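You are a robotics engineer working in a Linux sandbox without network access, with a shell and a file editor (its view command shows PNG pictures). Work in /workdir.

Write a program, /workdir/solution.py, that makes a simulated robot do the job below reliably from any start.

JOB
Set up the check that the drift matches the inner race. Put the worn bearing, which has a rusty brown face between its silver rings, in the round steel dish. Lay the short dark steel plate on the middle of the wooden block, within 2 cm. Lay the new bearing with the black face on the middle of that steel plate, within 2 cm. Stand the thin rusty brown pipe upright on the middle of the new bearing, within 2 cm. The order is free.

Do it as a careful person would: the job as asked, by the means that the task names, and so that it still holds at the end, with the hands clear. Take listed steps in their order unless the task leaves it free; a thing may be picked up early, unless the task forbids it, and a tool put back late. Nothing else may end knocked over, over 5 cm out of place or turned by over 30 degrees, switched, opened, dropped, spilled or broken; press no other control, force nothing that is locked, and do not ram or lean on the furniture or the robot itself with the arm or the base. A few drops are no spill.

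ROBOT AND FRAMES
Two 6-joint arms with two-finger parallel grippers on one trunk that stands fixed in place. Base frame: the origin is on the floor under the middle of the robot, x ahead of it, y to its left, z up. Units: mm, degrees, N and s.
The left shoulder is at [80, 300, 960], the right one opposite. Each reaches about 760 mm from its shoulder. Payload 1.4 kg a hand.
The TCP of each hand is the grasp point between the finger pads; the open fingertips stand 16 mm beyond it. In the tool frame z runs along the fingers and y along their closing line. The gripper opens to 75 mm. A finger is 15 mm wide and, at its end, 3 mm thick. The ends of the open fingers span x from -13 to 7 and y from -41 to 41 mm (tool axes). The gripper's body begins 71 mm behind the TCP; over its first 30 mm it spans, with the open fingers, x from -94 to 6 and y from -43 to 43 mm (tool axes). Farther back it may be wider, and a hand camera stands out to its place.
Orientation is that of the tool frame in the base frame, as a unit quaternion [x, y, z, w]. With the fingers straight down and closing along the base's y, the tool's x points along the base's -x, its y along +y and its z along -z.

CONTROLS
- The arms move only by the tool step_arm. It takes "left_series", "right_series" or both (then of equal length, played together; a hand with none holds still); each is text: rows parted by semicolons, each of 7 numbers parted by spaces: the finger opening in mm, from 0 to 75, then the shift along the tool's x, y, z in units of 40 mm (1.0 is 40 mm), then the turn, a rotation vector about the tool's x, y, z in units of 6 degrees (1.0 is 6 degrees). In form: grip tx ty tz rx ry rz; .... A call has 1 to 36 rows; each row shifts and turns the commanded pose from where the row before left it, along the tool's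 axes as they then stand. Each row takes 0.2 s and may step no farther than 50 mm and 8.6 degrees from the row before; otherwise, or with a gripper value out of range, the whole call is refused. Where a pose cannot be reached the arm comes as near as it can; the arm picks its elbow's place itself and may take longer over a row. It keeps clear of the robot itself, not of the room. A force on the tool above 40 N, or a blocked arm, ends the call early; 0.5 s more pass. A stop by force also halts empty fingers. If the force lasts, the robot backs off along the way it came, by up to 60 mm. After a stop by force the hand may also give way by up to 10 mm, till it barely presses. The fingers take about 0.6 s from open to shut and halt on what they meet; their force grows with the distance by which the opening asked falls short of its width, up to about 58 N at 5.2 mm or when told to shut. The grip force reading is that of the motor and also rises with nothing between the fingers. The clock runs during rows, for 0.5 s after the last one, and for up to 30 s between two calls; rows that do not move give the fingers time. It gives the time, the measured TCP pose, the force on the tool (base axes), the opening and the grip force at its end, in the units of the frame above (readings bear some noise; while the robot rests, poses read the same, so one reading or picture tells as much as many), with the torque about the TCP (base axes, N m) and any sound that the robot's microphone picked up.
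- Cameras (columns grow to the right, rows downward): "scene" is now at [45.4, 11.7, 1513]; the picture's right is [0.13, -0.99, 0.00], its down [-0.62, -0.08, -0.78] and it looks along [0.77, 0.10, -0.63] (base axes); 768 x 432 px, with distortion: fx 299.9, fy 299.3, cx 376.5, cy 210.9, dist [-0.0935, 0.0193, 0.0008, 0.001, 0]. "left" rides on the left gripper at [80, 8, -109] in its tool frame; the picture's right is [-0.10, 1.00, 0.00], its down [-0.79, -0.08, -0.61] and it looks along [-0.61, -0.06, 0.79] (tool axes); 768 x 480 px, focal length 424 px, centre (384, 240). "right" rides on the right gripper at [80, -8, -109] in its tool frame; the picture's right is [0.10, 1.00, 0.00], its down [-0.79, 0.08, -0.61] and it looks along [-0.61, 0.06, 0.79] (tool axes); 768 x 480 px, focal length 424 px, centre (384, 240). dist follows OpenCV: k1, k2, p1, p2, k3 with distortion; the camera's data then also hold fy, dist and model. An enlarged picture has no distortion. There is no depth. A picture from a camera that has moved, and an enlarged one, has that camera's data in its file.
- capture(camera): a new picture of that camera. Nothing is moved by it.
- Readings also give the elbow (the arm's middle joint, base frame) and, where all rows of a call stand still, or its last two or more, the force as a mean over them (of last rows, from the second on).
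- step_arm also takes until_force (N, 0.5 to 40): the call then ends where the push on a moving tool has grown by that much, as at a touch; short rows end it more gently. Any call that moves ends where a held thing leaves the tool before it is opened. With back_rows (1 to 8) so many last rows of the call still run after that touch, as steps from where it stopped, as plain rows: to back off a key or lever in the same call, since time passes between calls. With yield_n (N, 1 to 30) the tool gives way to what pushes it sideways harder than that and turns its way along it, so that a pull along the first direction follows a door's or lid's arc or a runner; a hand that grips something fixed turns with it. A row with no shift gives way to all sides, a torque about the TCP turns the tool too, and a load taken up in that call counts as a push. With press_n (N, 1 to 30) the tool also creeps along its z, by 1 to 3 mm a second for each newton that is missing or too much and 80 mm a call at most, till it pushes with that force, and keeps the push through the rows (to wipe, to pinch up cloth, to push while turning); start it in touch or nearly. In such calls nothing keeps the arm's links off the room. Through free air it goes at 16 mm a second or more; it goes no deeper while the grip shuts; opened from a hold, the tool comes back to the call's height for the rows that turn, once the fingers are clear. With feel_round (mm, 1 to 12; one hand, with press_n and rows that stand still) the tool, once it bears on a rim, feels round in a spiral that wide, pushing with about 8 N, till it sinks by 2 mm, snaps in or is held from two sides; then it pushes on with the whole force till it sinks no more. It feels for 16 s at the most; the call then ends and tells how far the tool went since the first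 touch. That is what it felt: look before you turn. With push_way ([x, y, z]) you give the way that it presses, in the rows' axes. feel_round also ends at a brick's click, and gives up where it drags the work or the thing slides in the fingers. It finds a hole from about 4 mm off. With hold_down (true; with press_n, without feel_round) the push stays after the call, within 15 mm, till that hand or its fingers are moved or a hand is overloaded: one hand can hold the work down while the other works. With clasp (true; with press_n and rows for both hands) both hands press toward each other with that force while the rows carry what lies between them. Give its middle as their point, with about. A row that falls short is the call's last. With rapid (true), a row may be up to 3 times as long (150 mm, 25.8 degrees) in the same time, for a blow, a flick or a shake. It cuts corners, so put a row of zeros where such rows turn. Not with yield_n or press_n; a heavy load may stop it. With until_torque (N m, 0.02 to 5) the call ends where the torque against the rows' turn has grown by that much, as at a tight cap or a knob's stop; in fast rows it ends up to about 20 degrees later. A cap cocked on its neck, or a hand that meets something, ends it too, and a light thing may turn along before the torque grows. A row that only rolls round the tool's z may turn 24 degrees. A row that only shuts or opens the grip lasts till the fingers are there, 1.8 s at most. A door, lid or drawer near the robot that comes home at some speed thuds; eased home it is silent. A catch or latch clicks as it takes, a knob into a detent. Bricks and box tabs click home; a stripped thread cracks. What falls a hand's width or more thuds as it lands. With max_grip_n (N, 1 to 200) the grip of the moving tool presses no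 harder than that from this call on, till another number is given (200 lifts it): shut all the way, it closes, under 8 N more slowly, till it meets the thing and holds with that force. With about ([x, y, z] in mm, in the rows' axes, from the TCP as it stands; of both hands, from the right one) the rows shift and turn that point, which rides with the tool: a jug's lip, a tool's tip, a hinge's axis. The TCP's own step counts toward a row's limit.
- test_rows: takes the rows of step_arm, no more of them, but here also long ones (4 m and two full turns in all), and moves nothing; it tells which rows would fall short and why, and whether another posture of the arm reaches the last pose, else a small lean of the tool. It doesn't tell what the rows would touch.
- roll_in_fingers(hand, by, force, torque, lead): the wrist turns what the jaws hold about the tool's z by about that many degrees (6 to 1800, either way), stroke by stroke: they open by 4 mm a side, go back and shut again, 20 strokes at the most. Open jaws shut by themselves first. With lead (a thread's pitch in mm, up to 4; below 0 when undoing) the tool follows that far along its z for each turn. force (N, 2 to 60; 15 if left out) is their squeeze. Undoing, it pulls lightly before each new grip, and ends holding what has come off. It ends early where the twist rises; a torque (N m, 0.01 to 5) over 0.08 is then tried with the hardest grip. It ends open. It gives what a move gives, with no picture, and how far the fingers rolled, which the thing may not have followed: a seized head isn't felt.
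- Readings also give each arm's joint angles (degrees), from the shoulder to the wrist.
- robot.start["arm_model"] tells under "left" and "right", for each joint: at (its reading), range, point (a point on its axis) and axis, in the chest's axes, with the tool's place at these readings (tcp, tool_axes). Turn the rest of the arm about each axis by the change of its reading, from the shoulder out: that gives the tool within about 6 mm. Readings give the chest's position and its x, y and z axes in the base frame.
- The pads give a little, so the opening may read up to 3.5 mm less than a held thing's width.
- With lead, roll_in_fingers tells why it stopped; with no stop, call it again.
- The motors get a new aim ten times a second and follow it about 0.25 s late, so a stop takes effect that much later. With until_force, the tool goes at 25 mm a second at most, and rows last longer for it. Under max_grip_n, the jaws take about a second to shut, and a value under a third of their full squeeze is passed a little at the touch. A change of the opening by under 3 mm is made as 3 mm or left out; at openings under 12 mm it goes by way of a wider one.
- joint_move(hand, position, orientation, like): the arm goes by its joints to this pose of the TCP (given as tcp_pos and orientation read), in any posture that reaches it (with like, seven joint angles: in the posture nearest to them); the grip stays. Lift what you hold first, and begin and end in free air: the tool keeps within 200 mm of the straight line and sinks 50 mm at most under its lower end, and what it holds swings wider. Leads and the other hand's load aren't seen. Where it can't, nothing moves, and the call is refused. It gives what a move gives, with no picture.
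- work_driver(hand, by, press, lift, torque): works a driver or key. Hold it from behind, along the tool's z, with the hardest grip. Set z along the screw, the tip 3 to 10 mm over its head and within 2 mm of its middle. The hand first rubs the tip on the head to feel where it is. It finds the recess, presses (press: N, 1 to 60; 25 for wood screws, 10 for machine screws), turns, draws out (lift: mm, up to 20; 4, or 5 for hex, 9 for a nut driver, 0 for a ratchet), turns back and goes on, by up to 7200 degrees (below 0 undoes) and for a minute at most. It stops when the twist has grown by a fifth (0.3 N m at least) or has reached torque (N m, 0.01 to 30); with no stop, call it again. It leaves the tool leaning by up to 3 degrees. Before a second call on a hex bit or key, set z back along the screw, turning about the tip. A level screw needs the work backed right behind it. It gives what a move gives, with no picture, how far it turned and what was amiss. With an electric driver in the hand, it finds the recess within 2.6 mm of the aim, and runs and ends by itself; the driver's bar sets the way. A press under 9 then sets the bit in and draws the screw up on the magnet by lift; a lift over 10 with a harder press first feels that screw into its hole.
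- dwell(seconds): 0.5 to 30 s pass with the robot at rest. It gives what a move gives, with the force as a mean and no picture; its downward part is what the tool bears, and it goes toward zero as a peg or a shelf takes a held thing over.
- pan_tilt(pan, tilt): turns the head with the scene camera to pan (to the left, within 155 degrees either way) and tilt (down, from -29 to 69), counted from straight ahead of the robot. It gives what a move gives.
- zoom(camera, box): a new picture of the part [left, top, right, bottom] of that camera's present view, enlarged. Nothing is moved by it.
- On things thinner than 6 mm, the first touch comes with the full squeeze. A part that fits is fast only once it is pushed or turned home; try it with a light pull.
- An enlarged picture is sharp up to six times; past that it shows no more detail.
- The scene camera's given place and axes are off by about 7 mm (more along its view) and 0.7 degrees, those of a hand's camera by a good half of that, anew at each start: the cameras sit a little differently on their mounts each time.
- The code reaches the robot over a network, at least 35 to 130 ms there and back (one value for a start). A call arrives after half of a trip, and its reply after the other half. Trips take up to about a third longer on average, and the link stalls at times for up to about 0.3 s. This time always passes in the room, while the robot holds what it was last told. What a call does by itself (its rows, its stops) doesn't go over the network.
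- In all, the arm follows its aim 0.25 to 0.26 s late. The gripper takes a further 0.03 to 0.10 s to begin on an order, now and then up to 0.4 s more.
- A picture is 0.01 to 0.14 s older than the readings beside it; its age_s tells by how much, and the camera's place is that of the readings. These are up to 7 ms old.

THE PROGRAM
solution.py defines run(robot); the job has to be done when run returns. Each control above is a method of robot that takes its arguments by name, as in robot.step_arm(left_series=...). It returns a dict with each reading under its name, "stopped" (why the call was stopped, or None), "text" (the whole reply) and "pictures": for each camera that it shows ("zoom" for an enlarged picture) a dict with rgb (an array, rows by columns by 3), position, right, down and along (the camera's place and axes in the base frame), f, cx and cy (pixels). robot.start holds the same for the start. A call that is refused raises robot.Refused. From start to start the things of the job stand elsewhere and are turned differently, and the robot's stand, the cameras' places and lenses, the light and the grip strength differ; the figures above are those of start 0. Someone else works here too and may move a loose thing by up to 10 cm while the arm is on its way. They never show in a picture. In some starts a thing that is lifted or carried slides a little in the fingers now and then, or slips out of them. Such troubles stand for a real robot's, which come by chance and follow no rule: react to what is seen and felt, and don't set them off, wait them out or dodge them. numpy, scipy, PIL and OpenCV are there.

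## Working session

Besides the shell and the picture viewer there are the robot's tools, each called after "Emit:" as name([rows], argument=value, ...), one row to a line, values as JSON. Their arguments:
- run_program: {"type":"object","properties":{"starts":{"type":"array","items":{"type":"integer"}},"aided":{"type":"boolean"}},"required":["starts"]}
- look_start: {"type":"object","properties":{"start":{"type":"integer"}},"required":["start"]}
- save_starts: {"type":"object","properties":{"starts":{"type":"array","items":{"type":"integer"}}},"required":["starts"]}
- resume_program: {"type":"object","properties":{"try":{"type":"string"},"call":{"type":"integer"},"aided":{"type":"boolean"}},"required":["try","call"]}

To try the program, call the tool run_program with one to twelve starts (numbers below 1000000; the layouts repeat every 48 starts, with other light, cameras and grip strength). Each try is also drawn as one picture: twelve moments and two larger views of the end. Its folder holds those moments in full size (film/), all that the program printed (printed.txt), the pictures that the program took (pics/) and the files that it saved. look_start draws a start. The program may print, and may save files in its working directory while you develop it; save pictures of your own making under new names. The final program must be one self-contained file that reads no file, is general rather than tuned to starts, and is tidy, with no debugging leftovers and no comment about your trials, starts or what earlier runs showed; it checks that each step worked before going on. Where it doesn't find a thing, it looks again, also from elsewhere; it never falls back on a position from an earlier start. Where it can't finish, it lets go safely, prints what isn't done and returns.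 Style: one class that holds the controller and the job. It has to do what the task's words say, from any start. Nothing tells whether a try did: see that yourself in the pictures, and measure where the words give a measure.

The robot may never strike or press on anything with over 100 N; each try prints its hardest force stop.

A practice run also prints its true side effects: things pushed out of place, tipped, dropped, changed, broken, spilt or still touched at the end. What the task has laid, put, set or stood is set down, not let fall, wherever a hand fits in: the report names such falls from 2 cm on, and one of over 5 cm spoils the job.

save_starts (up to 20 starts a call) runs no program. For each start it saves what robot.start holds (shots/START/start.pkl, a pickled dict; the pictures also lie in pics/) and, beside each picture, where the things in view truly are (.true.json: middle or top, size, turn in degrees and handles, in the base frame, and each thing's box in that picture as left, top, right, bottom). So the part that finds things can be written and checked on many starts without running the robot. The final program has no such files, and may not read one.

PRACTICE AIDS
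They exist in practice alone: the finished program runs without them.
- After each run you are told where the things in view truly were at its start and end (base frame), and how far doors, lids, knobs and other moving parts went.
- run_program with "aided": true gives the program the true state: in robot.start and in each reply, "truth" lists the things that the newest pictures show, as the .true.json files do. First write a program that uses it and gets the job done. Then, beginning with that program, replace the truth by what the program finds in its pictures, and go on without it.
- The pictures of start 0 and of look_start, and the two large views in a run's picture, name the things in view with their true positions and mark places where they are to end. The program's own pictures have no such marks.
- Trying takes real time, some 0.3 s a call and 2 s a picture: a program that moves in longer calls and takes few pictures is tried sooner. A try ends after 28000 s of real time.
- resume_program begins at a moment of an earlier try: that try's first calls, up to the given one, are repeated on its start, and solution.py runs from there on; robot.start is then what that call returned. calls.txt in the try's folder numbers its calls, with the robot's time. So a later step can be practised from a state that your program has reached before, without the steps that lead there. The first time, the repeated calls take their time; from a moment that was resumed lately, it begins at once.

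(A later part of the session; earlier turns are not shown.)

```bash
cd /workdir; sed -n 1,520p solution.py
```

```text
"""Drift check: worn bearing into the dish; plate, new bearing and pipe stacked on the block.

Poses are 4x4 matrices in the base frame (mm, degrees). The scene camera maps the bench by
fitting each thing's outline to its pictures; a hand camera then tells where its hand truly is
in that map before anything is touched. After each move the bench is mapped anew.
"""
from collections import Counter
from contextlib import suppress
from functools import cache
from itertools import product
from types import SimpleNamespace

import cv2
import numpy as np
from scipy.spatial.transform import Rotation

HANDS = ("left", "right")
BENCH, BENCH_THICK = 860.0, 40.0  # the bench top's height and thickness
NEAR_SIDE, FAR_SIDE, TILE = 330, 1020, 280  # the scene camera's tiles: x range and half width
HEAD_TILT = 48
SIDE_BOX = [176, 110, 592, 370]  # the part of a hand's picture that shows between its fingers

NAMES = ("block", "dish", "plate", "new", "worn", "pipe")  # what can bear a thing comes before it
BOXES, BEARINGS = ("block", "plate"), ("new", "worn")
ROUND = ("dish", "pipe", *BEARINGS)
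GOAL = {"plate": "block", "new": "plate", "worn": "dish", "pipe": "new"}
# Half sizes along each thing's own axes. The pipe's z points to its flared, struck head.
HALF = {"block": (50, 45, 19), "plate": (42.5, 19, 6), "new": (20, 20, 6), "worn": (20, 20, 6),
        "dish": (74, 74, 21), "pipe": (12, 12, 67.5)}
# The least and the most of each face's redness and brightness beside the bench (logarithms).
COLOURS = {"block": ((-1, 1), (0.2, 2)), "plate": ((0.03, 0.2), (-0.8, 0.2)),
           "pipe": ((0.06, 0.4), (-1.6, 0)), "new": ((-1, -0.04), (-2, 2)),
           "worn": ((0.08, 1), (-2, 2))}
# The least share of its outline at which a thing counts as seen: on the bench, and from near by.
FOUND, CLEAR = {**dict.fromkeys(NAMES, 0.33), "pipe": 0.41}, 0.35

# How a fallen thing may lean, or stand on edge: its turns about its own y and x axes.
TUMBLES = {"plate": [(tilt, 0) for tilt in (15, 30, 45, 90)]
                    + [(0, tilt) for tilt in (20, 40, 65, 90)],
           "pipe": [(tilt, 0) for tilt in (60, 70, 80, 100, 110, 120)],
           **dict.fromkeys(BEARINGS, [(tilt, 0) for tilt in (20, 40, 65, 90, 115)])}

DISH_FLOOR = 14  # how high above the bench the dish bears a thing
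# How far a thing may have slid (mm) and turned (degrees) in the fingers, in the tool's axes.
SLIDE = {"plate": (4, 1, 4, 1, 4, 1), "pipe": (6, 1, 4, 1, 4, 1), "new": (3, 1, 3, 0, 0, 0),
         "worn": (3, 1, 3, 0, 0, 0)}
# How far off the middle (mm) and how tilted (degrees) a thing may be set down, for more reach.
LEEWAY = {"plate": (8, 6), "new": (8, 10), "worn": (25, 10), "pipe": (1.5, 1)}
REGRASP = 10  # the cost of laying a thing down to take it anew
MOST_MOVES = 9  # how often one thing is moved before it is given up

PARK = np.array([-35.0, -5, 105, 45, 90, 0])  # joints; swung out of the scene camera's view
WAIT = np.array([-11.0, 38, 58, 45, 90, 0])  # the same with a load: low, and over the bench
SHOULDER = np.array([0.0, 1, 0, 0, 0, 0])  # a turn of the shoulder alone lowers the hand
PIPE_SAG = np.array([0.0, 0, 0, 1.5, 0, 0])  # how far the pipe's weight bends the wrist
STRAIGHT_ELBOW = 20.0  # near this reading the arm is stretched
PINCH = np.array([0.0, 0, 11])  # where the fingertips hold a thing (tool axes)
TIPS = np.array([(7, -2, 17.5), (7, 2, 17.5), (-9, -2, 17), (-9, 2, 17)])  # the shut tips' corners
PLAY = 6  # how far each open finger stands from the thing that it is to take
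# A finger's outer and inner outline, as its hand's camera sees them (tool axes, from its pad).
FINGER_EDGES = (((6, 0, 16), (6, 1.5, 16), (6, 3.2, 8), (6, 5.6, -8), (6, 8, -16), (6, 12.2, -26),
                 (6, 18.1, -40), (6, 22.9, -52)),
                ((0, 0, 17), (-8, 0, 15.2), (-16, 0, 8), (-30, 0, -19)))


class DriftCheck:
    """The controller of both arms, and the job."""

    def __init__(self, robot):
        self.robot = robot
        self.now = robot.start
        self.arms = [self.read_arm(hand) for hand in HANDS]
        self.things = {}
        self.edge = None
        self.bench_colour = None
        self.scene = None
        self.random = np.random.default_rng(0)
        self.moves, self.mishaps, self.fallen, self.busy_with = Counter(), Counter(), set(), None

    # ---------------------------------------------------------------- geometry

    @staticmethod
    def pose(axes=np.eye(3), place=(0, 0, 0)):
        """Poses from axes (..., 3, 3) and places (..., 3)."""
        axes, place = np.asarray(axes, float), np.asarray(place, float)
        out = np.zeros(np.broadcast_shapes(axes.shape[:-2], place.shape[:-1]) + (4, 4))
        out[..., :3, :3], out[..., :3, 3], out[..., 3, 3] = axes, place, 1
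        return out

    @staticmethod
    def turn(order, *angles):
        """Rotation matrices for turns about the moving axes named in order."""
        angles = np.stack(np.broadcast_arrays(*angles), -1)
        turns = Rotation.from_euler(order, angles.reshape(-1, len(order)), degrees=True)
        return turns.as_matrix().reshape(*angles.shape[:-1], 3, 3)

    @classmethod
    def tool_axes(cls, heading, lean, roll=0):
        """Fingers down, leant toward heading with the camera behind, then rolled."""
        return cls.turn("ZYZ", heading, 180 - np.asarray(lean), roll)

    @classmethod
    def nudged(cls, pose, steps, pivot):
        """A pose after small steps (..., 6): a shift, and a rotation vector about pivot."""
        spin = Rotation.from_rotvec(steps[..., 3:], degrees=True).as_matrix()
        return cls.pose(spin, pivot - spin @ pivot + steps[..., :3]) @ pose

    @staticmethod
    def apply(pose, points):
        """Points (n, 3) carried by poses (..., 4, 4)."""
        return points @ np.swapaxes(pose[..., :3, :3], -1, -2) + pose[..., None, :3, 3]

    @staticmethod
    def grid(*values):
        """Every combination of the values, as one flat array for each."""
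        return [a.ravel() for a in np.meshgrid(*[np.asarray(v, float) for v in values])]

    @staticmethod
    def heading(vector):
        return np.degrees(np.arctan2(vector[..., 1], vector[..., 0]))

    def place(self, name):
        return self.things[name][:3, 3]

    def distance(self, name, points):
        """How far points lie outside a mapped thing (below 0 inside); of the dish, its wall."""
        local = (points - self.place(name)) @ self.things[name][:3, :3]
        radius = np.hypot(local[..., 0], local[..., 1])
        if name in BOXES:
            over = np.abs(local) - HALF[name]
        elif name == "dish":
            from_wall = np.abs(radius - 67 - local[..., 2] / 3) - 3
            over = np.stack([from_wall, np.abs(local[..., 2]) - HALF[name][2]], -1)
        else:
            over = np.stack([radius, np.abs(local[..., 2])], -1) - HALF[name][1:]
        return np.linalg.norm(np.maximum(over, 0), axis=-1) + np.minimum(over.max(-1), 0)

    @staticmethod
    def hull(name):
        """Points on the outside of a thing, in its own axes."""
        a, b, c = HALF[name]
        if name in BOXES:
            return np.array(list(product(np.linspace(-a, a, 5), (-b, 0, b), (-c, c))))
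        return np.array([(a * np.cos(t), b * np.sin(t), z) for t in np.arange(8) * np.pi / 4
                         for z in np.linspace(-c, c, 2 + int(c // 12))])

    @staticmethod
    def hand_points(opening):
        """Points on the outside of the fingers, and of the rest of the hand (tool axes)."""
        fingers = [(x, side * (opening / 2 + y), z)
                   for z, thick, width in ((16, 3, 15), (6, 4, 23), (-6, 6, 30), (-17, 9, 40),
                                           (-28, 13.5, 50), (-40, 19, 62), (-55, 25, 80),
                                           (-72, 32, 100))
                   for x in np.linspace(6, 6 - width, 2 + width // 20)
                   for y in (0, thick) for side in (-1, 1)]
        body = product((6, -27, -60, -94), (-50, -17, 17, 50), (-71, -100))
        wrist = product((-10, -44, -78), (-30, 30), (-130, -165, -200))
        rod = product((0, 20, 40, 60), (-10, 10), (-113, -125))
        camera = [(x, y, z) for x, z in ((104, -120), (89, -101), (70, -116), (85, -135))
                  for y in (-20, 0, 20)]
        return np.array(fingers), np.array([*body, *wrist, *rod, *camera], float)

    # ---------------------------------------------------------------- kinematics

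    def read_arm(self, hand):
        """An arm's model in the base frame, with all that is kept track of for it."""
        model = self.now["arm_model"][hand]
        real = np.linalg.norm(model["axis"], axis=1) > 0.5
        chest = self.pose(np.transpose(self.now["chest axes"]), self.now["chest position"])
        axes = np.array(model["axis"])[real] @ chest[:3, :3].T
        tool = Rotation.from_matrix(np.transpose(model["tool_axes"])).as_matrix()
        read = self.pose(Rotation.from_quat(self.now[hand + "_orientation"]).as_matrix(),
                         self.now[hand + "_tcp_pos"])
        return SimpleNamespace(
            hand=hand, real=real, at=np.array(model["at"])[real],
            range=np.array(model["range"])[real], axes=axes / np.linalg.norm(axes, axis=1)[:, None],
            points=self.apply(chest, np.array(model["point"])[real]),
            tool=chest @ self.pose(tool, model["tcp"]),
            mount=np.linalg.inv(read) @ self.view_of(self.now["pictures"][hand]).pose,
            mount_errors=[], errors=[], twist=np.eye(3), shift=np.zeros(3),
            opening=75.0, held=None, hold=None, onto=None, tries=0)

    def joints(self, arm):
        return np.array(self.now[arm.hand + "_joint angles"])[arm.real]

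    def forward(self, arm, joints, with_axes=False):
        """The tool's pose, as the motors would read it, at joints (..., 6)."""
        chain, points, axes = self.pose(), [], []
        for i, (axis, point) in enumerate(zip(arm.axes, arm.points)):
            angle = np.radians(joints[..., i] - arm.at[i])[..., None, None]
            cross = np.cross(np.eye(3), axis)
            spin = np.eye(3) + np.sin(angle) * cross + (1 - np.cos(angle)) * (cross @ cross)
            chain = chain @ self.pose(spin, point - spin @ point)
            points.append(chain[..., :3, :3] @ point + chain[..., :3, 3])
            axes.append(chain[..., :3, :3] @ axis)
        tool = chain @ arm.tool
        return (tool, np.stack(points, -2), np.stack(axes, -2)) if with_axes else tool

    def true_pose(self, arm, joints=None):
        """The tool's pose in the map, with the error that a camera last measured."""
        tool = self.forward(arm, self.joints(arm) if joints is None else joints)
        return self.pose(tool[..., :3, :3] @ arm.twist, tool[..., :3, 3] + arm.shift)

    def seen_at(self, arm, tool):
        """Take note that the tool truly stands at this pose of the map."""
        read = self.forward(arm, self.joints(arm))
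        arm.twist, arm.shift = read[:3, :3].T @ tool[:3, :3], tool[:3, 3] - read[:3, 3]
        arm.errors.insert(0, (self.joints(arm), arm.twist, arm.shift))

    def step_toward(self, arm, joints, poses, damping):
        """Steps of joints (n, 6) toward poses of the map, and the miss (mm; 3.5 to a degree)."""
        tool, points, lines = self.forward(arm, joints, with_axes=True)
        axes = tool[:, :3, :3] @ arm.twist
        swing = Rotation.from_matrix(poses[:, :3, :3] @ axes.swapaxes(1, 2))
        miss = np.hstack([poses[:, :3, 3] - arm.shift - tool[:, :3, 3], 200 * swing.as_rotvec()])
        slope = np.concatenate([np.cross(lines, tool[:, None, :3, 3] - points), 200 * lines], 2)
        normal = slope @ slope.swapaxes(1, 2) + damping ** 2 * np.eye(6)
        return np.degrees(np.linalg.solve(normal, slope @ miss[..., None])[..., 0]), miss

    def inverse(self, arm, poses):
        """Joints for poses (n, 4, 4) of the map, and the degrees to spare (below 0: no reach)."""
        wrists = self.apply(poses, np.array([[-44, 0, -170]]))[:, 0] - arm.shift - arm.points[0]
        joints = np.tile([0.0, 35, 75, 30, 90, 0], (len(poses), 1))
        joints[:, 0] = self.heading(wrists) * arm.axes[0, 2]
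        spare = np.full(len(poses), -1.0)
        open_ = np.flatnonzero(np.linalg.norm(wrists, axis=1) < 640)
        for _ in range(20):
            if not len(open_):
                break
            step, miss = self.step_toward(arm, joints[open_], poses[open_], 10)
            joints[open_] += step / np.maximum(1, np.abs(step).max(1, keepdims=True) / 25)
            there = np.linalg.norm(miss, axis=1) < 0.5
            spare[open_[there]], open_ = np.inf, open_[~there]
        limits = np.minimum(joints - arm.range[:, 0], arm.range[:, 1] - joints).min(1)
        return joints, np.min([spare, limits, joints[:, 2] - STRAIGHT_ELBOW], 0)

    # ---------------------------------------------------------------- moving

    def play(self, arm, rows, **options):
        """Run rows of shifts and turns; raise where the call is stopped."""
        for first in range(0, len(rows), 36):
            text = ";".join(" ".join(f"{v:.4f}" for v in (arm.opening, *row))
                            for row in rows[first:first + 36])
            self.now = self.robot.step_arm(**{arm.hand + "_series": text}, **options)
            if self.now["stopped"]:
                raise RuntimeError(f"the {arm.hand} arm was stopped: {self.now['stopped']}")

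    def follow(self, arm, path, pace, **options):
        """Go along a path of joints, easing in and out, at about pace (mm a row)."""
        tools = self.forward(arm, path)
        steps = np.linalg.inv(tools[:-1]) @ tools[1:]
        effort = np.maximum(np.linalg.norm(steps[:, :3, 3], axis=1) / pace,
                            np.degrees(Rotation.from_matrix(steps[:, :3, :3]).magnitude()) / 5)
        effort = np.r_[0, np.cumsum(effort + 1e-9)]
        time = np.linspace(0, 1, 2 + int(1.3 * effort[-1]))
        share = 0.6 * time + 0.2 * (1 - np.cos(np.pi * time))
        path = np.transpose([np.interp(share * effort[-1], effort, joint) for joint in path.T])
        tools = self.forward(arm, path)
        steps = np.linalg.inv(tools[:-1]) @ tools[1:]
        turns = Rotation.from_matrix(steps[:, :3, :3]).as_rotvec(degrees=True)
        self.play(arm, np.hstack([steps[:, :3, 3] / 40, turns / 6]), **options)

    def move(self, arm, goal, pace=10, **options):
        self.follow(arm, np.linspace(self.joints(arm), goal, 12), pace, **options)

    def raised(self, arm, joints, height):
        """Joints with the hand that much higher, by the shoulder alone."""
        reach = np.linalg.norm((self.forward(arm, joints)[:3, 3] - arm.points[1])[:2])
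        return joints - np.degrees(height / reach) * SHOULDER

    def lift(self, arm, height, pace=8):
        """Ask the shoulder for that much more height; return how much the hand has gained."""
        before = self.true_pose(arm)[2, 3]
        self.move(arm, self.raised(arm, self.joints(arm), height), pace)
        return self.true_pose(arm)[2, 3] - before

    def rise(self, arm, height):
        """Gain about that much height, against the load and the shoulder's friction."""
        for _ in range(3):
            if height > 5:
                height -= self.lift(arm, height + 12)

    def settle(self, arm, pose, within, tries=5):
        """Correct the soft arm until the tool stands at a pose of the map, within (x, y, z)."""
        too_high = []
        for _ in range(tries):
            step, miss = self.step_toward(arm, self.joints(arm)[None], pose[None], 60)
            if (np.abs(miss[0]) < (*within, 3.5, 3.5, 3.5)).all():
                break
            too_high.append(-miss[0, 2])
            if sum(too_high[1:]) > 42:
                raise RuntimeError(f"the {arm.hand} hand is held up")
            self.move(arm, self.joints(arm) + step[0], 6)

    def travel(self, arm, goal, pace=25):
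        """Go to joints through free air, arching as high as the things on the way need.

        After a long way, the arm's error is taken to be the one seen in the nearest posture."""
        time = np.linspace(0, 1, 41)[:, None]
        start = self.joints(arm)
        share = np.clip((time - 0.1) / 0.8, 0, 1)
        arch = np.minimum(1, np.minimum(time, 1 - time) / 0.1)
        line = start + (goal - start) * share
        arched = [line - lift * arch * SHOULDER for lift in (0, 1.5, 3, 5, 8, 12, 17, 24)]
        from_ends = np.linalg.norm(self.forward(arm, line)[:, None, :3, 3]
                                   - self.forward(arm, line[[0, -1]])[:, :3, 3], axis=2).min(1)
        for path in arched:
            room = self.room(arm, self.true_pose(arm, path), arm.opening, bench=True)
            wanted = np.minimum(25, min(room[0], room[-1]) - 1 + 0.3 * from_ends)
            if (room >= wanted).all():
                break
        self.follow(arm, path, pace)
        if arm.errors and np.abs(goal - start).max() > 35:
            _, arm.twist, arm.shift = min(arm.errors, key=lambda seen: np.abs(seen[0] - goal).sum())

    def grip(self, arm, opening, force=200):
        """Set the fingers and return the gap that they come to."""
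        arm.opening = float(opening)
        self.play(arm, np.zeros((2 if force == 200 else 5, 6)), max_grip_n=force)
        return self.gap(arm)

    def park(self, arm):
        """Take a hand out of the scene camera's view."""
        goal = WAIT if arm.held else PARK
        if np.abs(self.joints(arm) - goal).max() > 8:
            self.travel(arm, goal)

    # ---------------------------------------------------------------- pictures

    @staticmethod
    def edge_map(tone, faint=0.035):
        """Per pixel, how clear an edge is there, times the cosine and sine of twice its angle.

        An edge as weak as faint counts half."""
        across, down = (cv2.Sobel(tone, -1, *order, scale=1 / 8).reshape(*tone.shape[:2], -1)
                        for order in ((1, 0), (0, 1)))
        edges = np.dstack([(across ** 2 - down ** 2).mean(2), (2 * across * down).mean(2)])
        strength = np.sqrt((across ** 2 + down ** 2).mean(2))[..., None]
        return edges / ((strength + 1e-6) * (strength + faint))

    def view_of(self, picture):
        """A picture with its camera and its edges; the edges of rust aren't fooled by shadows."""
        axes = np.stack([picture["right"], picture["down"], picture["along"]], 1)
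        rgb = np.asarray(picture["rgb"], np.float32)
        tone = np.log(cv2.GaussianBlur(rgb, (0, 0), 0.7) + 25)
        edges = self.edge_map(tone)
        redness = np.log(cv2.GaussianBlur(rgb, (0, 0), 1) + 8) @ np.float32([2, -1, -1])
        return SimpleNamespace(
            pose=self.pose(Rotation.from_matrix(axes).as_matrix(), picture["position"]), rgb=rgb,
            f=picture["f"], centre=np.array([picture["cx"], picture["cy"]]), tone=tone, edges=edges,
            rust=0.5 * edges + 0.7 * self.edge_map(redness), blurred={},
            seen=np.ones(rgb.shape[:2], np.float32))

    @staticmethod
    def pixels(view, points):
        """Where points, in the camera's axes, lie in its picture."""
        return view.f * points[..., :2] / np.maximum(points[..., 2:], 1) + view.centre

    @staticmethod
    def sample(image, pixels):
        """The image's values at pixels (m, n, 2); zero outside it."""
        return cv2.remap(image, pixels.astype(np.float32), None, cv2.INTER_LINEAR)

    @staticmethod
    @cache
    def outline(name):
        """Points on a thing's edges: place, direction, and the normals of the two faces there."""
        rows = []
        x, y, z = np.eye(3)

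        def line(start, end, first, second):
            start, way = np.array(start, float), np.subtract(end, start)
            count = 2 + int(np.linalg.norm(way) / 9)
            rows.extend((start + way * (i + 0.5) / count, way / count, first, second)
                        for i in range(count))

        def circle(radius, height, face, wall):
            count = 16 + int(radius / 3)
            for t in np.arange(count) * 2 * np.pi / count:
                out = x * np.cos(t) + y * np.sin(t)
                way = np.cross(z, out) * 2 * np.pi * radius / count
                rows.append((radius * out + height * z, way, face * z, wall * out))

        if name == "finger":
            for edge in FINGER_EDGES:
                for start, end in zip(edge, edge[1:]):
                    line(start, end, x, -z)
        elif name == "bench":
            for depth in (0, BENCH_THICK):
                line((0, -240, -depth), (0, 240, -depth), -x, z)
        elif name in BOXES:
            for turn, one, two in product(range(3), (-1, 1), (-1, 1)):
                way, first, second = np.roll(np.eye(3), turn, 0) * [[1], [one], [two]]
                line((first + second - way) * HALF[name], (first + second + way) * HALF[name],
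                     first, second)
        elif name == "dish":
            circle(74, 21, 1, 0)
            circle(68, -19, 0, -1)
            circle(66, -21, 0, 1)
        elif name == "pipe":
            for side, radius in ((-1, 12), (1, 14)):
                line((0, 12 * side, -67.5), (0, 12 * side, 60), x, x)
                line((0, 12.3 * side, 61), (0, 14 * side, 66.5), x, x)
                circle(radius, 67.5 * side, side, 1)
                circle(8.5, 67.5 * side, side, 0)
        else:
            for radius in (8.6, 11.7, 17.2, 19.8):
                circle(radius, 6, 1, 0)
            circle(20, -6, 0, 1)
        return np.array(rows).transpose(1, 0, 2)

    def mask(self, view, points, border=5):
        """Leave out the part of a picture that a body covers (points in the camera's axes)."""
        corners = cv2.convexHull(self.pixels(view, points).clip(-5000, 5000).astype(np.int32))
        cv2.fillConvexPoly(view.seen, corners, 0)
        cv2.polylines(view.seen, [corners], True, 0, border)
        view.blurred.clear()

    @staticmethod
    def copy_of(view):
        return SimpleNamespace(**{**vars(view), "seen": view.seen.copy(), "blurred": {}})

    def edges_in(self, view, name, poses):
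        """For poses of a thing in the camera's axes: its edges' ends in pixels, and which show."""
        eye = -np.einsum("mi,mij->mj", poses[:, :3, 3], poses[:, :3, :3])
        if name in ROUND:
            spin = self.turn("Z", self.heading(eye))
            poses, eye = poses @ self.pose(spin), np.einsum("mi,mij->mj", eye, spin)
        places, ways, *normals = self.outline(name)
        facing = np.maximum(*[eye @ normal.T - (places * normal).sum(1) for normal in normals]) > 0
        poses = poses.astype(np.float32)
        starts, ends = (self.pixels(view, self.apply(poses, (places + side * ways).astype("f")))
                        for side in (-0.5, 0.5))
        return starts, ends, facing

    def match(self, view, name, poses, blur=0):
        """For poses of a thing in the camera's axes: pixels of outline on edges, and in view."""
        kind = (name == "pipe", blur)
        if kind not in view.blurred:
            edges = (view.rust if name == "pipe" else view.edges) * view.seen[..., None]
            edges = cv2.GaussianBlur(edges, (0, 0), blur) * (1 + 0.6 * blur) if blur else edges
            view.blurred[kind] = np.dstack([edges, view.seen]).astype(np.float32)
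        starts, ends, facing = self.edges_in(view, name, poses)
        found = self.sample(view.blurred[kind], (starts + ends) / 2)
        right, down = np.moveaxis(ends - starts, -1, 0)
        length = np.hypot(right, down) + 1e-6
        along = found[..., 0] * (down ** 2 - right ** 2) - 2 * found[..., 1] * right * down
        return (along / length * facing).sum(1), (length * found[..., 2] * facing).sum(1)

    def clearness(self, view, name, poses, blur=0):
        """The share, about 0 to 0.8, of a thing's outline that shows at poses in the map."""
        on_edges, in_view = self.match(view, name, np.linalg.inv(view.pose) @ poses, blur)
        return on_edges / (in_view + 60)

    def search(self, score, spread, blurs, count=200, start=0):
        """The step, of about the given spread, that scores best as the picture is sharpened."""
        spread = np.asarray(spread, float)
        middle, scatter = start + np.zeros(len(spread)), np.eye(len(spread))
        for blur in np.repeat(blurs, 3):
            tries = self.random.multivariate_normal(middle, scatter, count).clip(-3.5, 3.5)
            tries[0] = middle
            merit = score(tries * spread, blur) - 0.004 * (tries ** 2 * (spread > 0)).sum(1)
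            best = tries[np.argsort(-merit)[:count // 10]]
            scatter = 0.2 * scatter + 0.8 * (best - middle).T @ (best - middle) / len(best)
            middle = best[:len(best) // 2].mean(0)
        return middle * spread

    def best_search(self, score, spread, blurs, rounds=1):
        """The best step of several searches, and its score. Later rounds begin at random."""
        steps = np.array([self.search(score, spread, blurs[skip:], 250,
                                      (number > 0) * self.random.normal(size=len(spread)))
                          for number in range(rounds) for skip in (0, 0, 1, 2)])
        scores = score(steps, 0)
        return steps[np.argmax(scores)], scores.max()

    # ---------------------------------------------------------------- the hand cameras

    def hand_view(self, arm, box=None):
        """A picture from the hand, placed by its own fingers, which are then masked out."""
        if box:
            view = self.view_of(self.robot.zoom(camera=arm.hand, box=box)["pictures"]["zoom"])
        else:
            view = self.view_of(self.robot.capture(camera=arm.hand)["pictures"][arm.hand])
        gap = self.gap(arm)
        if not arm.held and not box and len(arm.mount_errors) < 5:
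            fingers = [self.pose(np.diag([1, side, 1]), (0, side * gap / 2, 0)) for side in (-1, 1)]

            def score(steps, blur):
                tool = np.linalg.inv(self.pose(place=steps) @ arm.mount)
                on_edges, in_view = np.sum([self.match(view, "finger", tool @ finger, blur)
                                            for finger in fingers], 0)
                return on_edges / in_view

            arm.mount_errors.append(self.search(score, (4, 4, 4), (8, 4, 2, 1, 0)))
        view.mount = self.pose(place=np.median(arm.mount_errors, 0)) @ arm.mount
        view.pose = self.true_pose(arm) @ view.mount
        self.mask_hand(view, arm, np.array(list(product((8, -94), (-75, 75), (-64, -72)))))
        return view

    def mask_hand(self, view, arm, body):
        """Leave a hand's fingers, and these points of its body, out of a picture."""
        fingers = self.hand_points(self.gap(arm))[0]
        for part in (fingers[fingers[:, 1] > 0], fingers[fingers[:, 1] < 0], body):
            self.mask(view, self.apply(np.linalg.inv(view.pose) @ self.true_pose(arm), part))

    def look_at(self, arm, point, back, height):
        """A picture from a hand held that far before a point and that high, placed in the map."""
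        toward = point - arm.points[0]
        reach = np.linalg.norm(toward[:2])
        place = arm.points[0] + toward * min(reach - back, 500) / reach
        place[2] = BENCH + height
        joints, _ = self.inverse(arm, self.pose(self.tool_axes([self.heading(toward)], 28), place))
        self.travel(arm, joints[0])
        view = self.hand_view(arm)
        if self.things:
            nearest = min(self.things, key=lambda name: np.linalg.norm(self.place(name) - point))
            self.locate(arm, view, nearest, 1.3)
        view.middle, view.sharper = point[1], False
        view.bench = self.bench_in(view)
        return view
```

```bash
cd /workdir; sed -n 520,980p solution.py
```

```text
        return view

    def locate(self, arm, picture, target, doubt):
        """Correct the hand's place in the map from its picture; return whether the target showed.

        All things near by are fitted together, with the map stretched a little if need be."""
        pivot, view = self.place(target), self.copy_of(picture)
        names = [name for name in self.things if np.linalg.norm(self.place(name) - pivot) < 230]
        for holder in self.arms:
            if holder.held:
                load = np.linalg.inv(view.pose) @ self.true_pose(holder) @ holder.hold
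                self.mask(view, self.apply(load, self.hull(holder.held) * 1.05))

        def score(steps, blur):
            into_camera, total = np.linalg.inv(self.nudged(view.pose, steps[:, :6], pivot)), 0
            for name in names:
                stretch = self.pose(place=steps[:, 6:] * (self.place(name) - pivot))
                poses = into_camera @ stretch @ self.things[name]
                on_edges, in_view = self.match(view, name, poses, blur)
                total = total + (1 if name == target else 0.4) * on_edges / (in_view + 150)
            return total

        spread = (*(doubt * np.array([12, 12, 8, 2.5, 2.5, 2.5])), 0.015, 0.012, 0)
        blurs, rounds = ((8, 5, 3, 2, 1, 0, 0), 3) if doubt > 0.5 else ((4, 2, 1, 0, 0), 1)
        step, _ = self.best_search(score, spread, blurs, rounds)
        view.pose = self.nudged(view.pose, step[:6], pivot)
        seen = self.refine(view, target, self.things[target], 2)
        clear = self.clearness(view, target, seen[None])[0]
        if clear < CLEAR - (0 if doubt > 0.5 else 0.07):
            return False
        picture.pose, self.things[target] = view.pose, seen
        self.seen_at(arm, view.pose @ np.linalg.inv(view.mount))
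        return True

    def hold_score(self, arm, views, pivot):
        """A function that tells how clearly pictures show a held thing after steps about pivot."""
        def score(steps, blur):
            poses = tool @ self.nudged(arm.hold, steps, pivot)
            return np.mean([self.clearness(view, arm.held, poses, blur) for view in views], 0)

        tool = self.true_pose(arm)
        return score

    def see_hold(self, arm, view):
        """Measure how the hand holds its thing. A small change may be noise, and counts in part."""
        middle, slide = arm.hold[:3, 3], SLIDE[arm.held]
        score = self.hold_score(arm, [view], middle)
        step, clear = self.best_search(score, slide, (6, 3, 1.5, 0, 0))
        step *= np.clip(np.linalg.norm(step / np.maximum(slide, 2)) / 2, 0.5, 1)
        if clear > 0.27:
            arm.hold = self.nudged(arm.hold, step, middle)

    def see_lean(self, arm, views):
        """Measure how the upright pipe is held, from its own hand and from the side.

        Above the fingers only a sliver of it shows, so every lean about its foot is tried."""
        foot = arm.hold[:3, 3] - HALF["pipe"][2] * arm.hold[:3, 2]
        score = self.hold_score(arm, views, foot)
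        lean, shift = self.grid(np.arange(-12, 12.1, 0.3), np.arange(-2.5, 2.6, 0.5))
        across = np.cross((0, 1, 0), arm.hold[:3, 2])
        steps = np.c_[np.outer(shift, across), np.outer(lean, (0, 1, 0))]
        steps += self.best_search(score, SLIDE["pipe"], (6, 3, 1.5, 0, 0))[0]
        step = steps[np.argmax(score(steps, 0))]
        step += self.search(lambda more, blur: score(step + more, blur),
                            (1, 0.5, 1, 0.5, 0.3, 0.5), (0, 0))
        if score(step[None], 0)[0] > 0.27:
            arm.hold = self.nudged(arm.hold, step, foot)

    def watch(self, helper, arm):
        """Bring the free hand to where it sees the stack from the side; return whether it does."""
        aside, back, height = self.grid(range(40, 91, 10), range(220, 421, 40), (150, 180))
        heading = self.heading(self.true_pose(arm)[:3, 2]) - np.sign(helper.points[0, 1]) * aside
        places = self.place("new") - self.turn("Z", heading)[:, :, 0] * back[:, None]
        places[:, 2] = BENCH + height
        joints, cost = self.rate(helper, self.pose(self.tool_axes(heading, 33), places), 75, ())
        if not np.isfinite(cost).any():
            return False
        helper.opening = 75.0
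        self.travel(helper, joints[np.argmin(cost + back / 15 - aside / 3)])
        return self.locate(helper, self.hand_view(helper), "block", 1.3)

    def side_view(self, helper, arm):
        """The watching hand's picture, placed by the new bearing; or None, if that doesn't show.

        Only its strong edges count for the pipe, which is nearly as dark as the fingers on it."""
        view, bearing = self.hand_view(helper, SIDE_BOX), self.things["new"]
        masked = self.copy_of(view)
        self.mask_hand(masked, arm, self.hand_points(0)[1])
        if not self.locate(helper, masked, "new", 0.3):
            return None
        view.pose = self.pose(place=(bearing - self.things["new"])[:3, 3]) @ masked.pose
        view.rust, self.things["new"] = 3 * self.edge_map(view.tone, 0.4), bearing
        return view

    # ---------------------------------------------------------------- the scene camera

    def scene_view(self, middle, half):
        """An enlarged picture of the box with that middle and those half sizes."""
        camera = self.scene
        corners = middle + np.array(list(product((-1, 1), repeat=3))) * half - camera["position"]
        lens = np.diag([camera["f"], camera["fy"], 1.0])
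        lens[:2, 2] = camera["cx"], camera["cy"]
        local = corners @ np.transpose([camera["right"], camera["down"], camera["along"]])
        pixels = cv2.projectPoints(local, np.zeros(3), np.zeros(3), lens,
                                   np.array(camera["dist"], float))[0][:, 0]
        pixels = np.clip(pixels, 0, camera["rgb"].shape[1::-1])
        box = [*np.floor(pixels.min(0)), *np.ceil(pixels.max(0))]
        reply = self.robot.zoom(camera="scene", box=[int(side) for side in box])
        view = self.view_of(reply["pictures"]["zoom"])
        view.middle, view.bench, view.sharper = middle[1], self.bench_colour, True
        return view

    def tiles(self, near_side):
        """Two enlarged pictures of the bench, deep enough to show the pipe on its stack."""
        return [self.scene_view(np.array([(near_side + FAR_SIDE) / 2, y, BENCH]),
                                ((FAR_SIDE - near_side) / 2, TILE, 0)) for y in (-200, 240)]

    def floor(self, name, x, y):
        """The height at which a thing is borne there: by the bench, or by a mapped thing."""
        floor = np.full(x.shape, BENCH)
        for other in NAMES[:NAMES.index(name)]:
            if other in self.things and {name, other} != set(BEARINGS):
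                level = self.place(other)[2]
                points = np.stack([x, y, np.full(x.shape, level)], -1)
                if other == "dish":
                    over = np.linalg.norm(points - self.place(other), axis=-1) < 70
                else:
                    over = self.distance(other, points) < 0
                top = BENCH + DISH_FLOOR if other == "dish" else level + HALF[other][2]
                floor = np.where(over, np.maximum(floor, top), floor)
        return floor

    def resting(self, name, x, y, yaw, upright=False, floor=None):
        """Poses of a thing that lies flat there; the pipe may stand upright instead."""
        x, y, yaw = np.broadcast_arrays(x, y, yaw)
        floor = self.floor(name, x, y) if floor is None else np.full(x.shape, floor)
        lying = name == "pipe" and not upright
        tilt, height = (89, HALF[name][0] + 1) if lying else (0, HALF[name][2])
        return self.pose(self.turn("ZY", yaw, tilt), np.stack([x, y, floor + height], -1))

    def tumbled(self, name, x, y, axes):
        """The poses there, with these axes, in which a thing stands on edge or leans on one."""
        hull = self.hull(name) @ axes.T
        low = hull[np.argmin(hull[:, 2])]
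        z = self.floor(name, x + low[0], y + low[1]) - low[2]
        poses = self.pose(axes, np.stack([x, y, z], -1))
        if abs(axes[2, 2]) < 0.01:
            return poses
        gap = np.full(x.shape, np.inf)
        for other in self.things:
            gap = np.minimum(gap, self.distance(other, poses[:, None, :3, 3] + hull).min(1))
        return poses[(gap > -4) & (gap < 10)]

    @staticmethod
    def is_tumbled(name, pose):
        """Whether a thing at this pose neither lies flat nor stands upright."""
        return pose[2, 2] < 0.995 and (name != "pipe" or abs(pose[2, 2]) > 0.05)

    def at_rest(self, name, pose):
        """The resting pose that a thing comes to from about this one."""
        upright = name != "pipe" or abs(pose[2, 2]) > 0.7
        yaw = self.heading(pose[:3, 0 if upright else 2])
        return self.resting(name, *pose[:2, 3], yaw, upright)

    def colour(self, view, name, poses):
        """How red and how bright a thing's face is at these poses, beside the bench."""
        if name in BOXES:
            face = np.array(list(product((-0.85, -0.6, 0.6, 0.85), (-0.8, 0.8), (1,)))) * HALF[name]
        elif name == "pipe":
            face = np.outer(np.linspace(-55, 55, 13), (0, 0, 1))
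        else:
            face = np.array([(14.5 * np.cos(t), 14.5 * np.sin(t), 6) for t in np.arange(24) / 3.82])
        pixels = self.pixels(view, self.apply(np.linalg.inv(view.pose) @ poses, face))
        red, green, _ = np.log((self.sample(view.rgb, pixels) + 5) / view.bench).T
        return np.median(red - green, 0), np.median(green, 0)

    def merit(self, view, name, poses, blur):
        """How well poses of a thing fit a picture: by its outline and by its colour."""
        merit = self.clearness(view, name, poses, blur)
        if name in COLOURS:
            for value, (low, high) in zip(self.colour(view, name, poses), COLOURS[name]):
                merit = merit - np.clip(3 * np.maximum(low - value, value - high), 0, 0.3)
        return merit

    def refine(self, view, name, pose, doubt=5):
        """The pose near this one, and on the same ground, whose outline fits a picture best."""
        def score(steps, blur):
            return self.clearness(view, name, self.nudged(pose, steps, foot), blur)

        points = self.apply(pose, self.hull(name))
        foot = points[points[:, 2] < points[:, 2].min() + 3].mean(0)
        tilt, turn = self.is_tumbled(name, pose), name in BOXES or pose[2, 2] < 0.995
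        spread = doubt * np.array([1, 1, 0, tilt, tilt, turn])
        return self.nudged(pose, self.search(score, spread, (3, 1.5, 0), 100 + 100 * tilt), foot)

    def hides(self, name, view, point, margin):
        """Whether a mapped thing comes within margin of a camera's line of sight to a point."""
        sight = view.pose[:3, 3] - point
        sight = point + np.outer(np.arange(25, 90, 5), sight / np.linalg.norm(sight))
        return self.distance(name, sight).min() < margin

    def judge(self, view, name, pose):
        """The merit of a refined pose (0 where mapped things are in its way), and that pose."""
        pose = self.refine(view, name, pose)
        body = np.vstack([self.apply(pose, self.hull(name)), pose[:3, 3]])
        for other in self.things.keys() - {name}:
            hidden = other == "block" and self.hides(other, view, pose[:3, 3], -3)
            if hidden or self.distance(other, body).min() < -4:
                return 0, pose
        return self.merit(view, name, pose[None], 0)[0], pose

    def hunt(self, view, name, tumbled=False):
        """The likeliest poses of a thing in a picture of the bench, each with its merit."""
        step = 4 if name in BEARINGS else 7
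        x, y = self.grid(self.edge + np.arange(8, 310, step),
                         view.middle + np.arange(-TILE + 20, TILE - 20, step))
        if tumbled:
            sets = [self.tumbled(name, x, y, self.turn("ZYX", yaw, *tilt))
                    for yaw in range(0, 360, 12) for tilt in TUMBLES[name]]
        else:
            yaws = range(0, 180, {"block": 15, "plate": 12, "pipe": 9}.get(name, 180))
            sets = [self.resting(name, x, y, yaw) for yaw in yaws]
            sets += [self.resting(name, x, y, 0, upright=True)] if name == "pipe" else []
        sets = [poses for poses in sets if len(poses)]
        if not sets:
            return []
        merits = np.concatenate([self.merit(view, name, poses, 3) for poses in sets])
        poses, found = np.concatenate(sets), []
        for _ in range(5):
            best = poses[np.argmax(merits)]
            merits[np.linalg.norm(poses[:, :3, 3] - best[:3, 3], axis=1) < 18] = -1
            found.append(self.judge(view, name, best))
        return found

    def find_edge(self, tiles):
        """Find where the bench begins, and its colour.

        The edge may show a little askew. Of two such edges, the nearer is that of a shelf below."""
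        x, yaw = self.grid(np.arange(NEAR_SIDE, NEAR_SIDE + 310), np.arange(-2, 2.1, 0.25))
        edges = self.pose(self.turn("Z", yaw), np.outer(x, (1, 0, 0)) + (0, 0, BENCH))
        merit = sum(self.clearness(view, "bench", edges @ self.pose(place=(0, view.middle, 0)), 1)
                    for view in tiles)
        self.edge = x[np.argmax(merit + x / 400)]
        self.bench_colour = np.mean([self.bench_in(view) for view in tiles], 0)

    def bench_in(self, view):
        """The bench's colour in a picture."""
        points = np.transpose(self.grid(self.edge + np.arange(20, 220, 10),
                                        view.middle + np.arange(-240, 240, 10), [BENCH]))
        pixels = self.pixels(view, self.apply(np.linalg.inv(view.pose), points))[None]
        return np.median(self.sample(view.rgb, pixels)[self.sample(view.seen, pixels) > 0.9], 0) + 5

    def unexplained(self, view, name, before):
        """A picture without the edges of mapped things, and without what lay on this one."""
        view = self.copy_of(view)
        into_camera = np.linalg.inv(view.pose)
        for other, pose in self.things.items():
            starts, ends, facing = self.edges_in(view, other, (into_camera @ pose)[None])
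            lines = np.stack([starts[facing], ends[facing]], 1).clip(-5000, 5000)
            cv2.polylines(view.seen, lines.round().astype(np.int32), False, 0, 3)
        for other in NAMES[NAMES.index(name) + 1:]:
            if other in before and other != "dish":
                self.mask(view, self.apply(into_camera @ before[other], self.hull(other)), 1)
        return view

    def look_closer(self, view, pose):
        """The merit and pose of the pipe from a closer picture, which also tells its ends apart."""
        pose = self.at_rest("pipe", pose)
        if view.sharper:
            view = self.scene_view(pose[:3, 3], np.abs(pose[:3, 2]) * 55 + 35)
        ends = [pose] if pose[2, 2] > 0.5 else [pose, pose @ self.pose(self.turn("X", 180))]
        merit, pose = max((self.judge(view, "pipe", end) for end in ends), key=lambda pair: pair[0])
        return merit, pose, view

    def find(self, views, name, before):
        """Put a thing on the map if these pictures show it; before is the last map."""
        views = [self.unexplained(view, name, before) for view in views]
        found = [(*pair, view) for view in views for pair in self.hunt(view, name)]
        if name in before:
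            covered = any(np.linalg.norm((pose - before[name])[:2, 3]) < 20
                          for other, pose in before.items() if GOAL.get(other) == name)
            for view in views:
                merit, pose = self.judge(view, name, self.at_rest(name, before[name]))
                found.append((merit + (0.1 if covered else 0.04), pose, view))
        found.sort(key=lambda find: -find[0])
        if name == "pipe":
            apart = [np.linalg.norm((pose - found[0][1])[:3, 3]) > 8 for _, pose, _ in found]
            found = [self.look_closer(found[i][2], found[i][1]) for i in {0, np.argmax(apart)}]
        merit, pose, _ = max(found, key=lambda find: find[0])
        pose, least = self.at_rest(name, pose), FOUND[name]
        if name in GOAL and self.moves[name] and merit < (0.55 if name in self.fallen else least):
            for clear, tumbled in [pair for view in views for pair in self.hunt(view, name, True)]:
                if clear - 0.1 > max(merit, least):
                    merit, pose = clear - 0.1, tumbled
        if merit > least:
            self.things[name] = pose
        return name in self.things

    def draw_map(self, sources, before):
        """Map each thing from the first of these sets of pictures that shows it."""
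        self.things = {}
        for name in self.missing():
            any(self.find(views, name, before) for views in sources)

    def survey(self):
        """Map the bench anew; the free hands look for what the scene camera doesn't show."""
        for arm in self.arms:
            self.park(arm)
        if self.scene is None:
            self.now = self.robot.pan_tilt(pan=0, tilt=HEAD_TILT)
            self.scene = self.robot.capture(camera="scene")["pictures"]["scene"]
            self.find_edge(self.tiles(NEAR_SIDE))
        tiles, before = self.tiles(self.edge - 40), self.things
        self.draw_map([tiles], before)
        if self.missing():
            views = []
            for arm in self.arms:
                for part in () if arm.held else (1.3, 0):
                    point = np.array([self.edge + 120, part * arm.points[0, 1], BENCH])
                    views.append(self.look_at(arm, point, 210, 250))
                self.park(arm)
            self.draw_map([tiles, views], before)

    def missing(self):
        """The things that are neither on the map nor in a hand."""
        held = [arm.held for arm in self.arms]
        return [name for name in NAMES if name not in self.things and name not in held]

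    # ---------------------------------------------------------------- planning

    def room(self, arm, poses, opening, leave_out=(), bench=False):
        """The least distance from the hand, and what it holds, to the mapped things.

        The fingers and their load may touch the things in leave_out, and the bench unless it is
        asked for; the rest of the hand may touch nothing."""
        fingers, rest = self.hand_points(opening)
        if arm.held:
            fingers = np.vstack([fingers, self.apply(arm.hold, self.hull(arm.held))])
        fingers, rest = self.apply(poses, fingers), self.apply(poses, rest)
        gaps = [rest[..., 2] - BENCH] + ([fingers[..., 2] - BENCH] if bench else [])
        for name in self.things:
            gaps.append(self.distance(name, rest))
            if name not in leave_out:
                gaps.append(self.distance(name, fingers))
        return np.min([gap.min(-1) for gap in gaps], 0)

    def rate(self, arm, poses, opening, leave_out, margin=2.5):
        """Joints for tool poses that are come down to from above, and a cost (inf: no way)."""
        joints, spare = self.inverse(arm, poses)
        cost = np.full(len(poses), np.inf)
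        ok = spare > 2 * margin
        if ok.any():
            room = np.min([self.room(arm, self.true_pose(arm, joints[ok] - lift * SHOULDER),
                                     opening, leave_out) for lift in (0, 2)], 0)
            cost[ok] = np.where(room < margin - 3, np.inf,
                                np.maximum(0, 18 - room) ** 2 / 15
                                + np.maximum(0, 22 - spare[ok]) ** 2 / 40
                                + np.abs(joints[ok, 4] - 90) / 30 + np.abs(joints[ok, 5]) / 60)
        return joints, cost

    @staticmethod
    def opening_for(name):
        return 2 * (HALF[name][1] + (13 if name == "pipe" else PLAY))

    def holds(self, name):
        """The ways to hold a thing, as its poses in the tool's axes, and a cost for each.

        In each, the fingertips reach down to what the thing lies on."""
        if name == "pipe":
            heading, lean, along = np.hstack([self.grid((0, 180), range(-30, 46, 15), [0]),
                                              self.grid([0], range(-40, -19, 5), [-32]),
                                              self.grid([180], (20, 30, 40), [-32])])
        elif name == "plate":
            heading, lean, along = self.grid((0, 180), range(12, 52, 3), (-14, 0, 14))
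        else:
            heading, lean, along = self.grid([0], range(15, 52, 3), [0])
        thing = self.resting(name, 0.0, 0.0, 0.0, floor=0)
        axes = self.tool_axes(heading, lean)
        tools = self.pose(axes, np.outer(along, (1, 0, 0)) - axes @ PINCH)
        tools[:, 2, 3] -= self.apply(tools, TIPS)[..., 2].min(1)
        cost = np.abs(along) / (12 if name == "pipe" else 4) + np.abs(lean) / 25
        return np.linalg.inv(tools) @ thing, cost

    def alike(self, name, pose):
        """Poses that do as well as this one, or nearly, for the fingers; and a cost for each."""
        if name == "pipe" and pose[2, 2] < 0.5:
            skew, spin = self.grid((-24, -12, 0, 12, 24), (-12, -6, 0, 6, 12))
            axes = self.turn("Z", skew) @ pose[:3, :3] @ self.turn("Z", spin)
            return self.pose(axes, pose[:3, 3]), np.abs(skew) / 1.5 + spin ** 2 / 50
        if name == "plate":
            yaw, aside = self.grid((-8, 0, 8), (-3, 0, 3))
            return (pose @ self.pose(self.turn("Z", yaw), np.outer(aside, (0, 1, 0))),
                    np.abs(yaw) / 2 + np.abs(aside))
        yaw = np.arange(0, 360, 10)
        return pose @ self.pose(self.turn("Z", yaw)), np.zeros(len(yaw))

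    def grasps(self, name, holds):
        """The poses by which a mapped thing may be taken, and their cost with each hold."""
        poses, extra = self.alike(name, self.things[name])
        extra = extra[:, None] + np.zeros(len(holds))
        if name == "pipe" and poses[0, 2, 2] < 0.5:
            # Fingers that stand askew turn the pipe as they close; that works at its middle.
            pinches = (poses[:, None] @ np.linalg.inv(holds) @ (*PINCH, 1))[..., :3]
            aside = (pinches - self.place(name)) @ self.things[name][:3, 1]
            extra[np.abs(aside) > 4] = np.inf
        return poses, extra

    def goals(self, arm, name, beyond=0):
        """The poses at which a thing may be set down for the job, and a cost for each.

        For more reach it may come a little toward the arm, and meet its place edge first.
        A plan puts them farther away, by beyond, to keep some reach in hand."""
        support = self.things[GOAL[name]]
        toward = arm.points[0] - support[:3, 3]
        if name == "new":
            toward = support[:3, 0] * (support[:3, 0] @ toward)
        toward = toward * (1, 1, 0) / np.hypot(*toward[:2])
        most_shift, most_tilt = LEEWAY[name]
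        shift, tilt, yaw = self.grid((0, 0.5, 1), (-1, -0.5, 0, 0.5, 1), range(0, 360, 10))
        x, y, _ = (support[:3, 3] + np.outer(shift * most_shift, toward)).T
        poses = self.resting(name, x, y, yaw, upright=True)
        poses[:, :3, 3] -= beyond * toward
        poses[:, 2, 3] += HALF[name][0] * np.radians(np.abs(tilt) * most_tilt)
        cost = 10 * shift ** 2 + 6 * np.abs(tilt)
        return poses @ self.pose(self.turn("Y", tilt * most_tilt)), cost

    def reach(self, arm, name, choices, holds, leave_out, margin=2.5):
        """Tool poses, joints and costs for each choice of a thing's pose and each hold."""
        poses, extra = choices
        tools = (poses[:, None] @ np.linalg.inv(holds)).reshape(-1, 4, 4)
        joints, cost = self.rate(arm, tools, self.opening_for(name), leave_out, margin)
        return tools, joints, cost.reshape(len(poses), -1) + extra.reshape(len(poses), -1)

    def goal_costs(self, arm, name, holds):
        """The cost of setting a thing down in its place with each hold."""
        def costs(holds, beyond=0):
            return self.reach(arm, name, self.goals(arm, name, beyond), holds,
                              self.may_touch(name, GOAL[name]))[2].min(0)

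        if name != "pipe":
            return costs(holds)
        # The hand's camera has to look down on the pipe's foot, and the arm needs reach in hand.
        foot = self.apply(np.linalg.inv(arm.mount) @ holds, -np.diag(HALF[name])[2:])[:, 0]
        slope = np.degrees(np.arcsin(-holds[:, 2, 2]))
        fit = (holds[:, 0, 2] < 0) & (foot[:, 1] / foot[:, 2] > -0.48) & (slope > 15)
        cost = np.where(fit, np.maximum(0, 30 - slope), np.inf)
        cost[fit] += np.minimum(costs(holds[fit], 18), costs(holds[fit]) + 50)
        return cost

    def is_free(self, name, poses, gap, rim=25):
        """Whether a thing at these poses is gap from the others, and rim from the bench's edge."""
        points = np.concatenate([self.apply(poses, self.hull(name)), poses[:, None, :3, 3]], 1)
        free = points[..., 0].min(1) > self.edge + rim
        for other in self.things.keys() - {name}:
            free &= self.distance(other, points).min(1) > gap
            free &= np.linalg.norm(poses[:, :2, 3] - self.place(other)[:2], axis=1) > HALF[other][1]
        return free

    def free_spots(self, name):
        """Resting poses on the free parts of the bench; the pipe's end may jut over its edge."""
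        yaws = {"pipe": range(0, 360, 10), "plate": range(0, 180, 20)}.get(name, [0])
```

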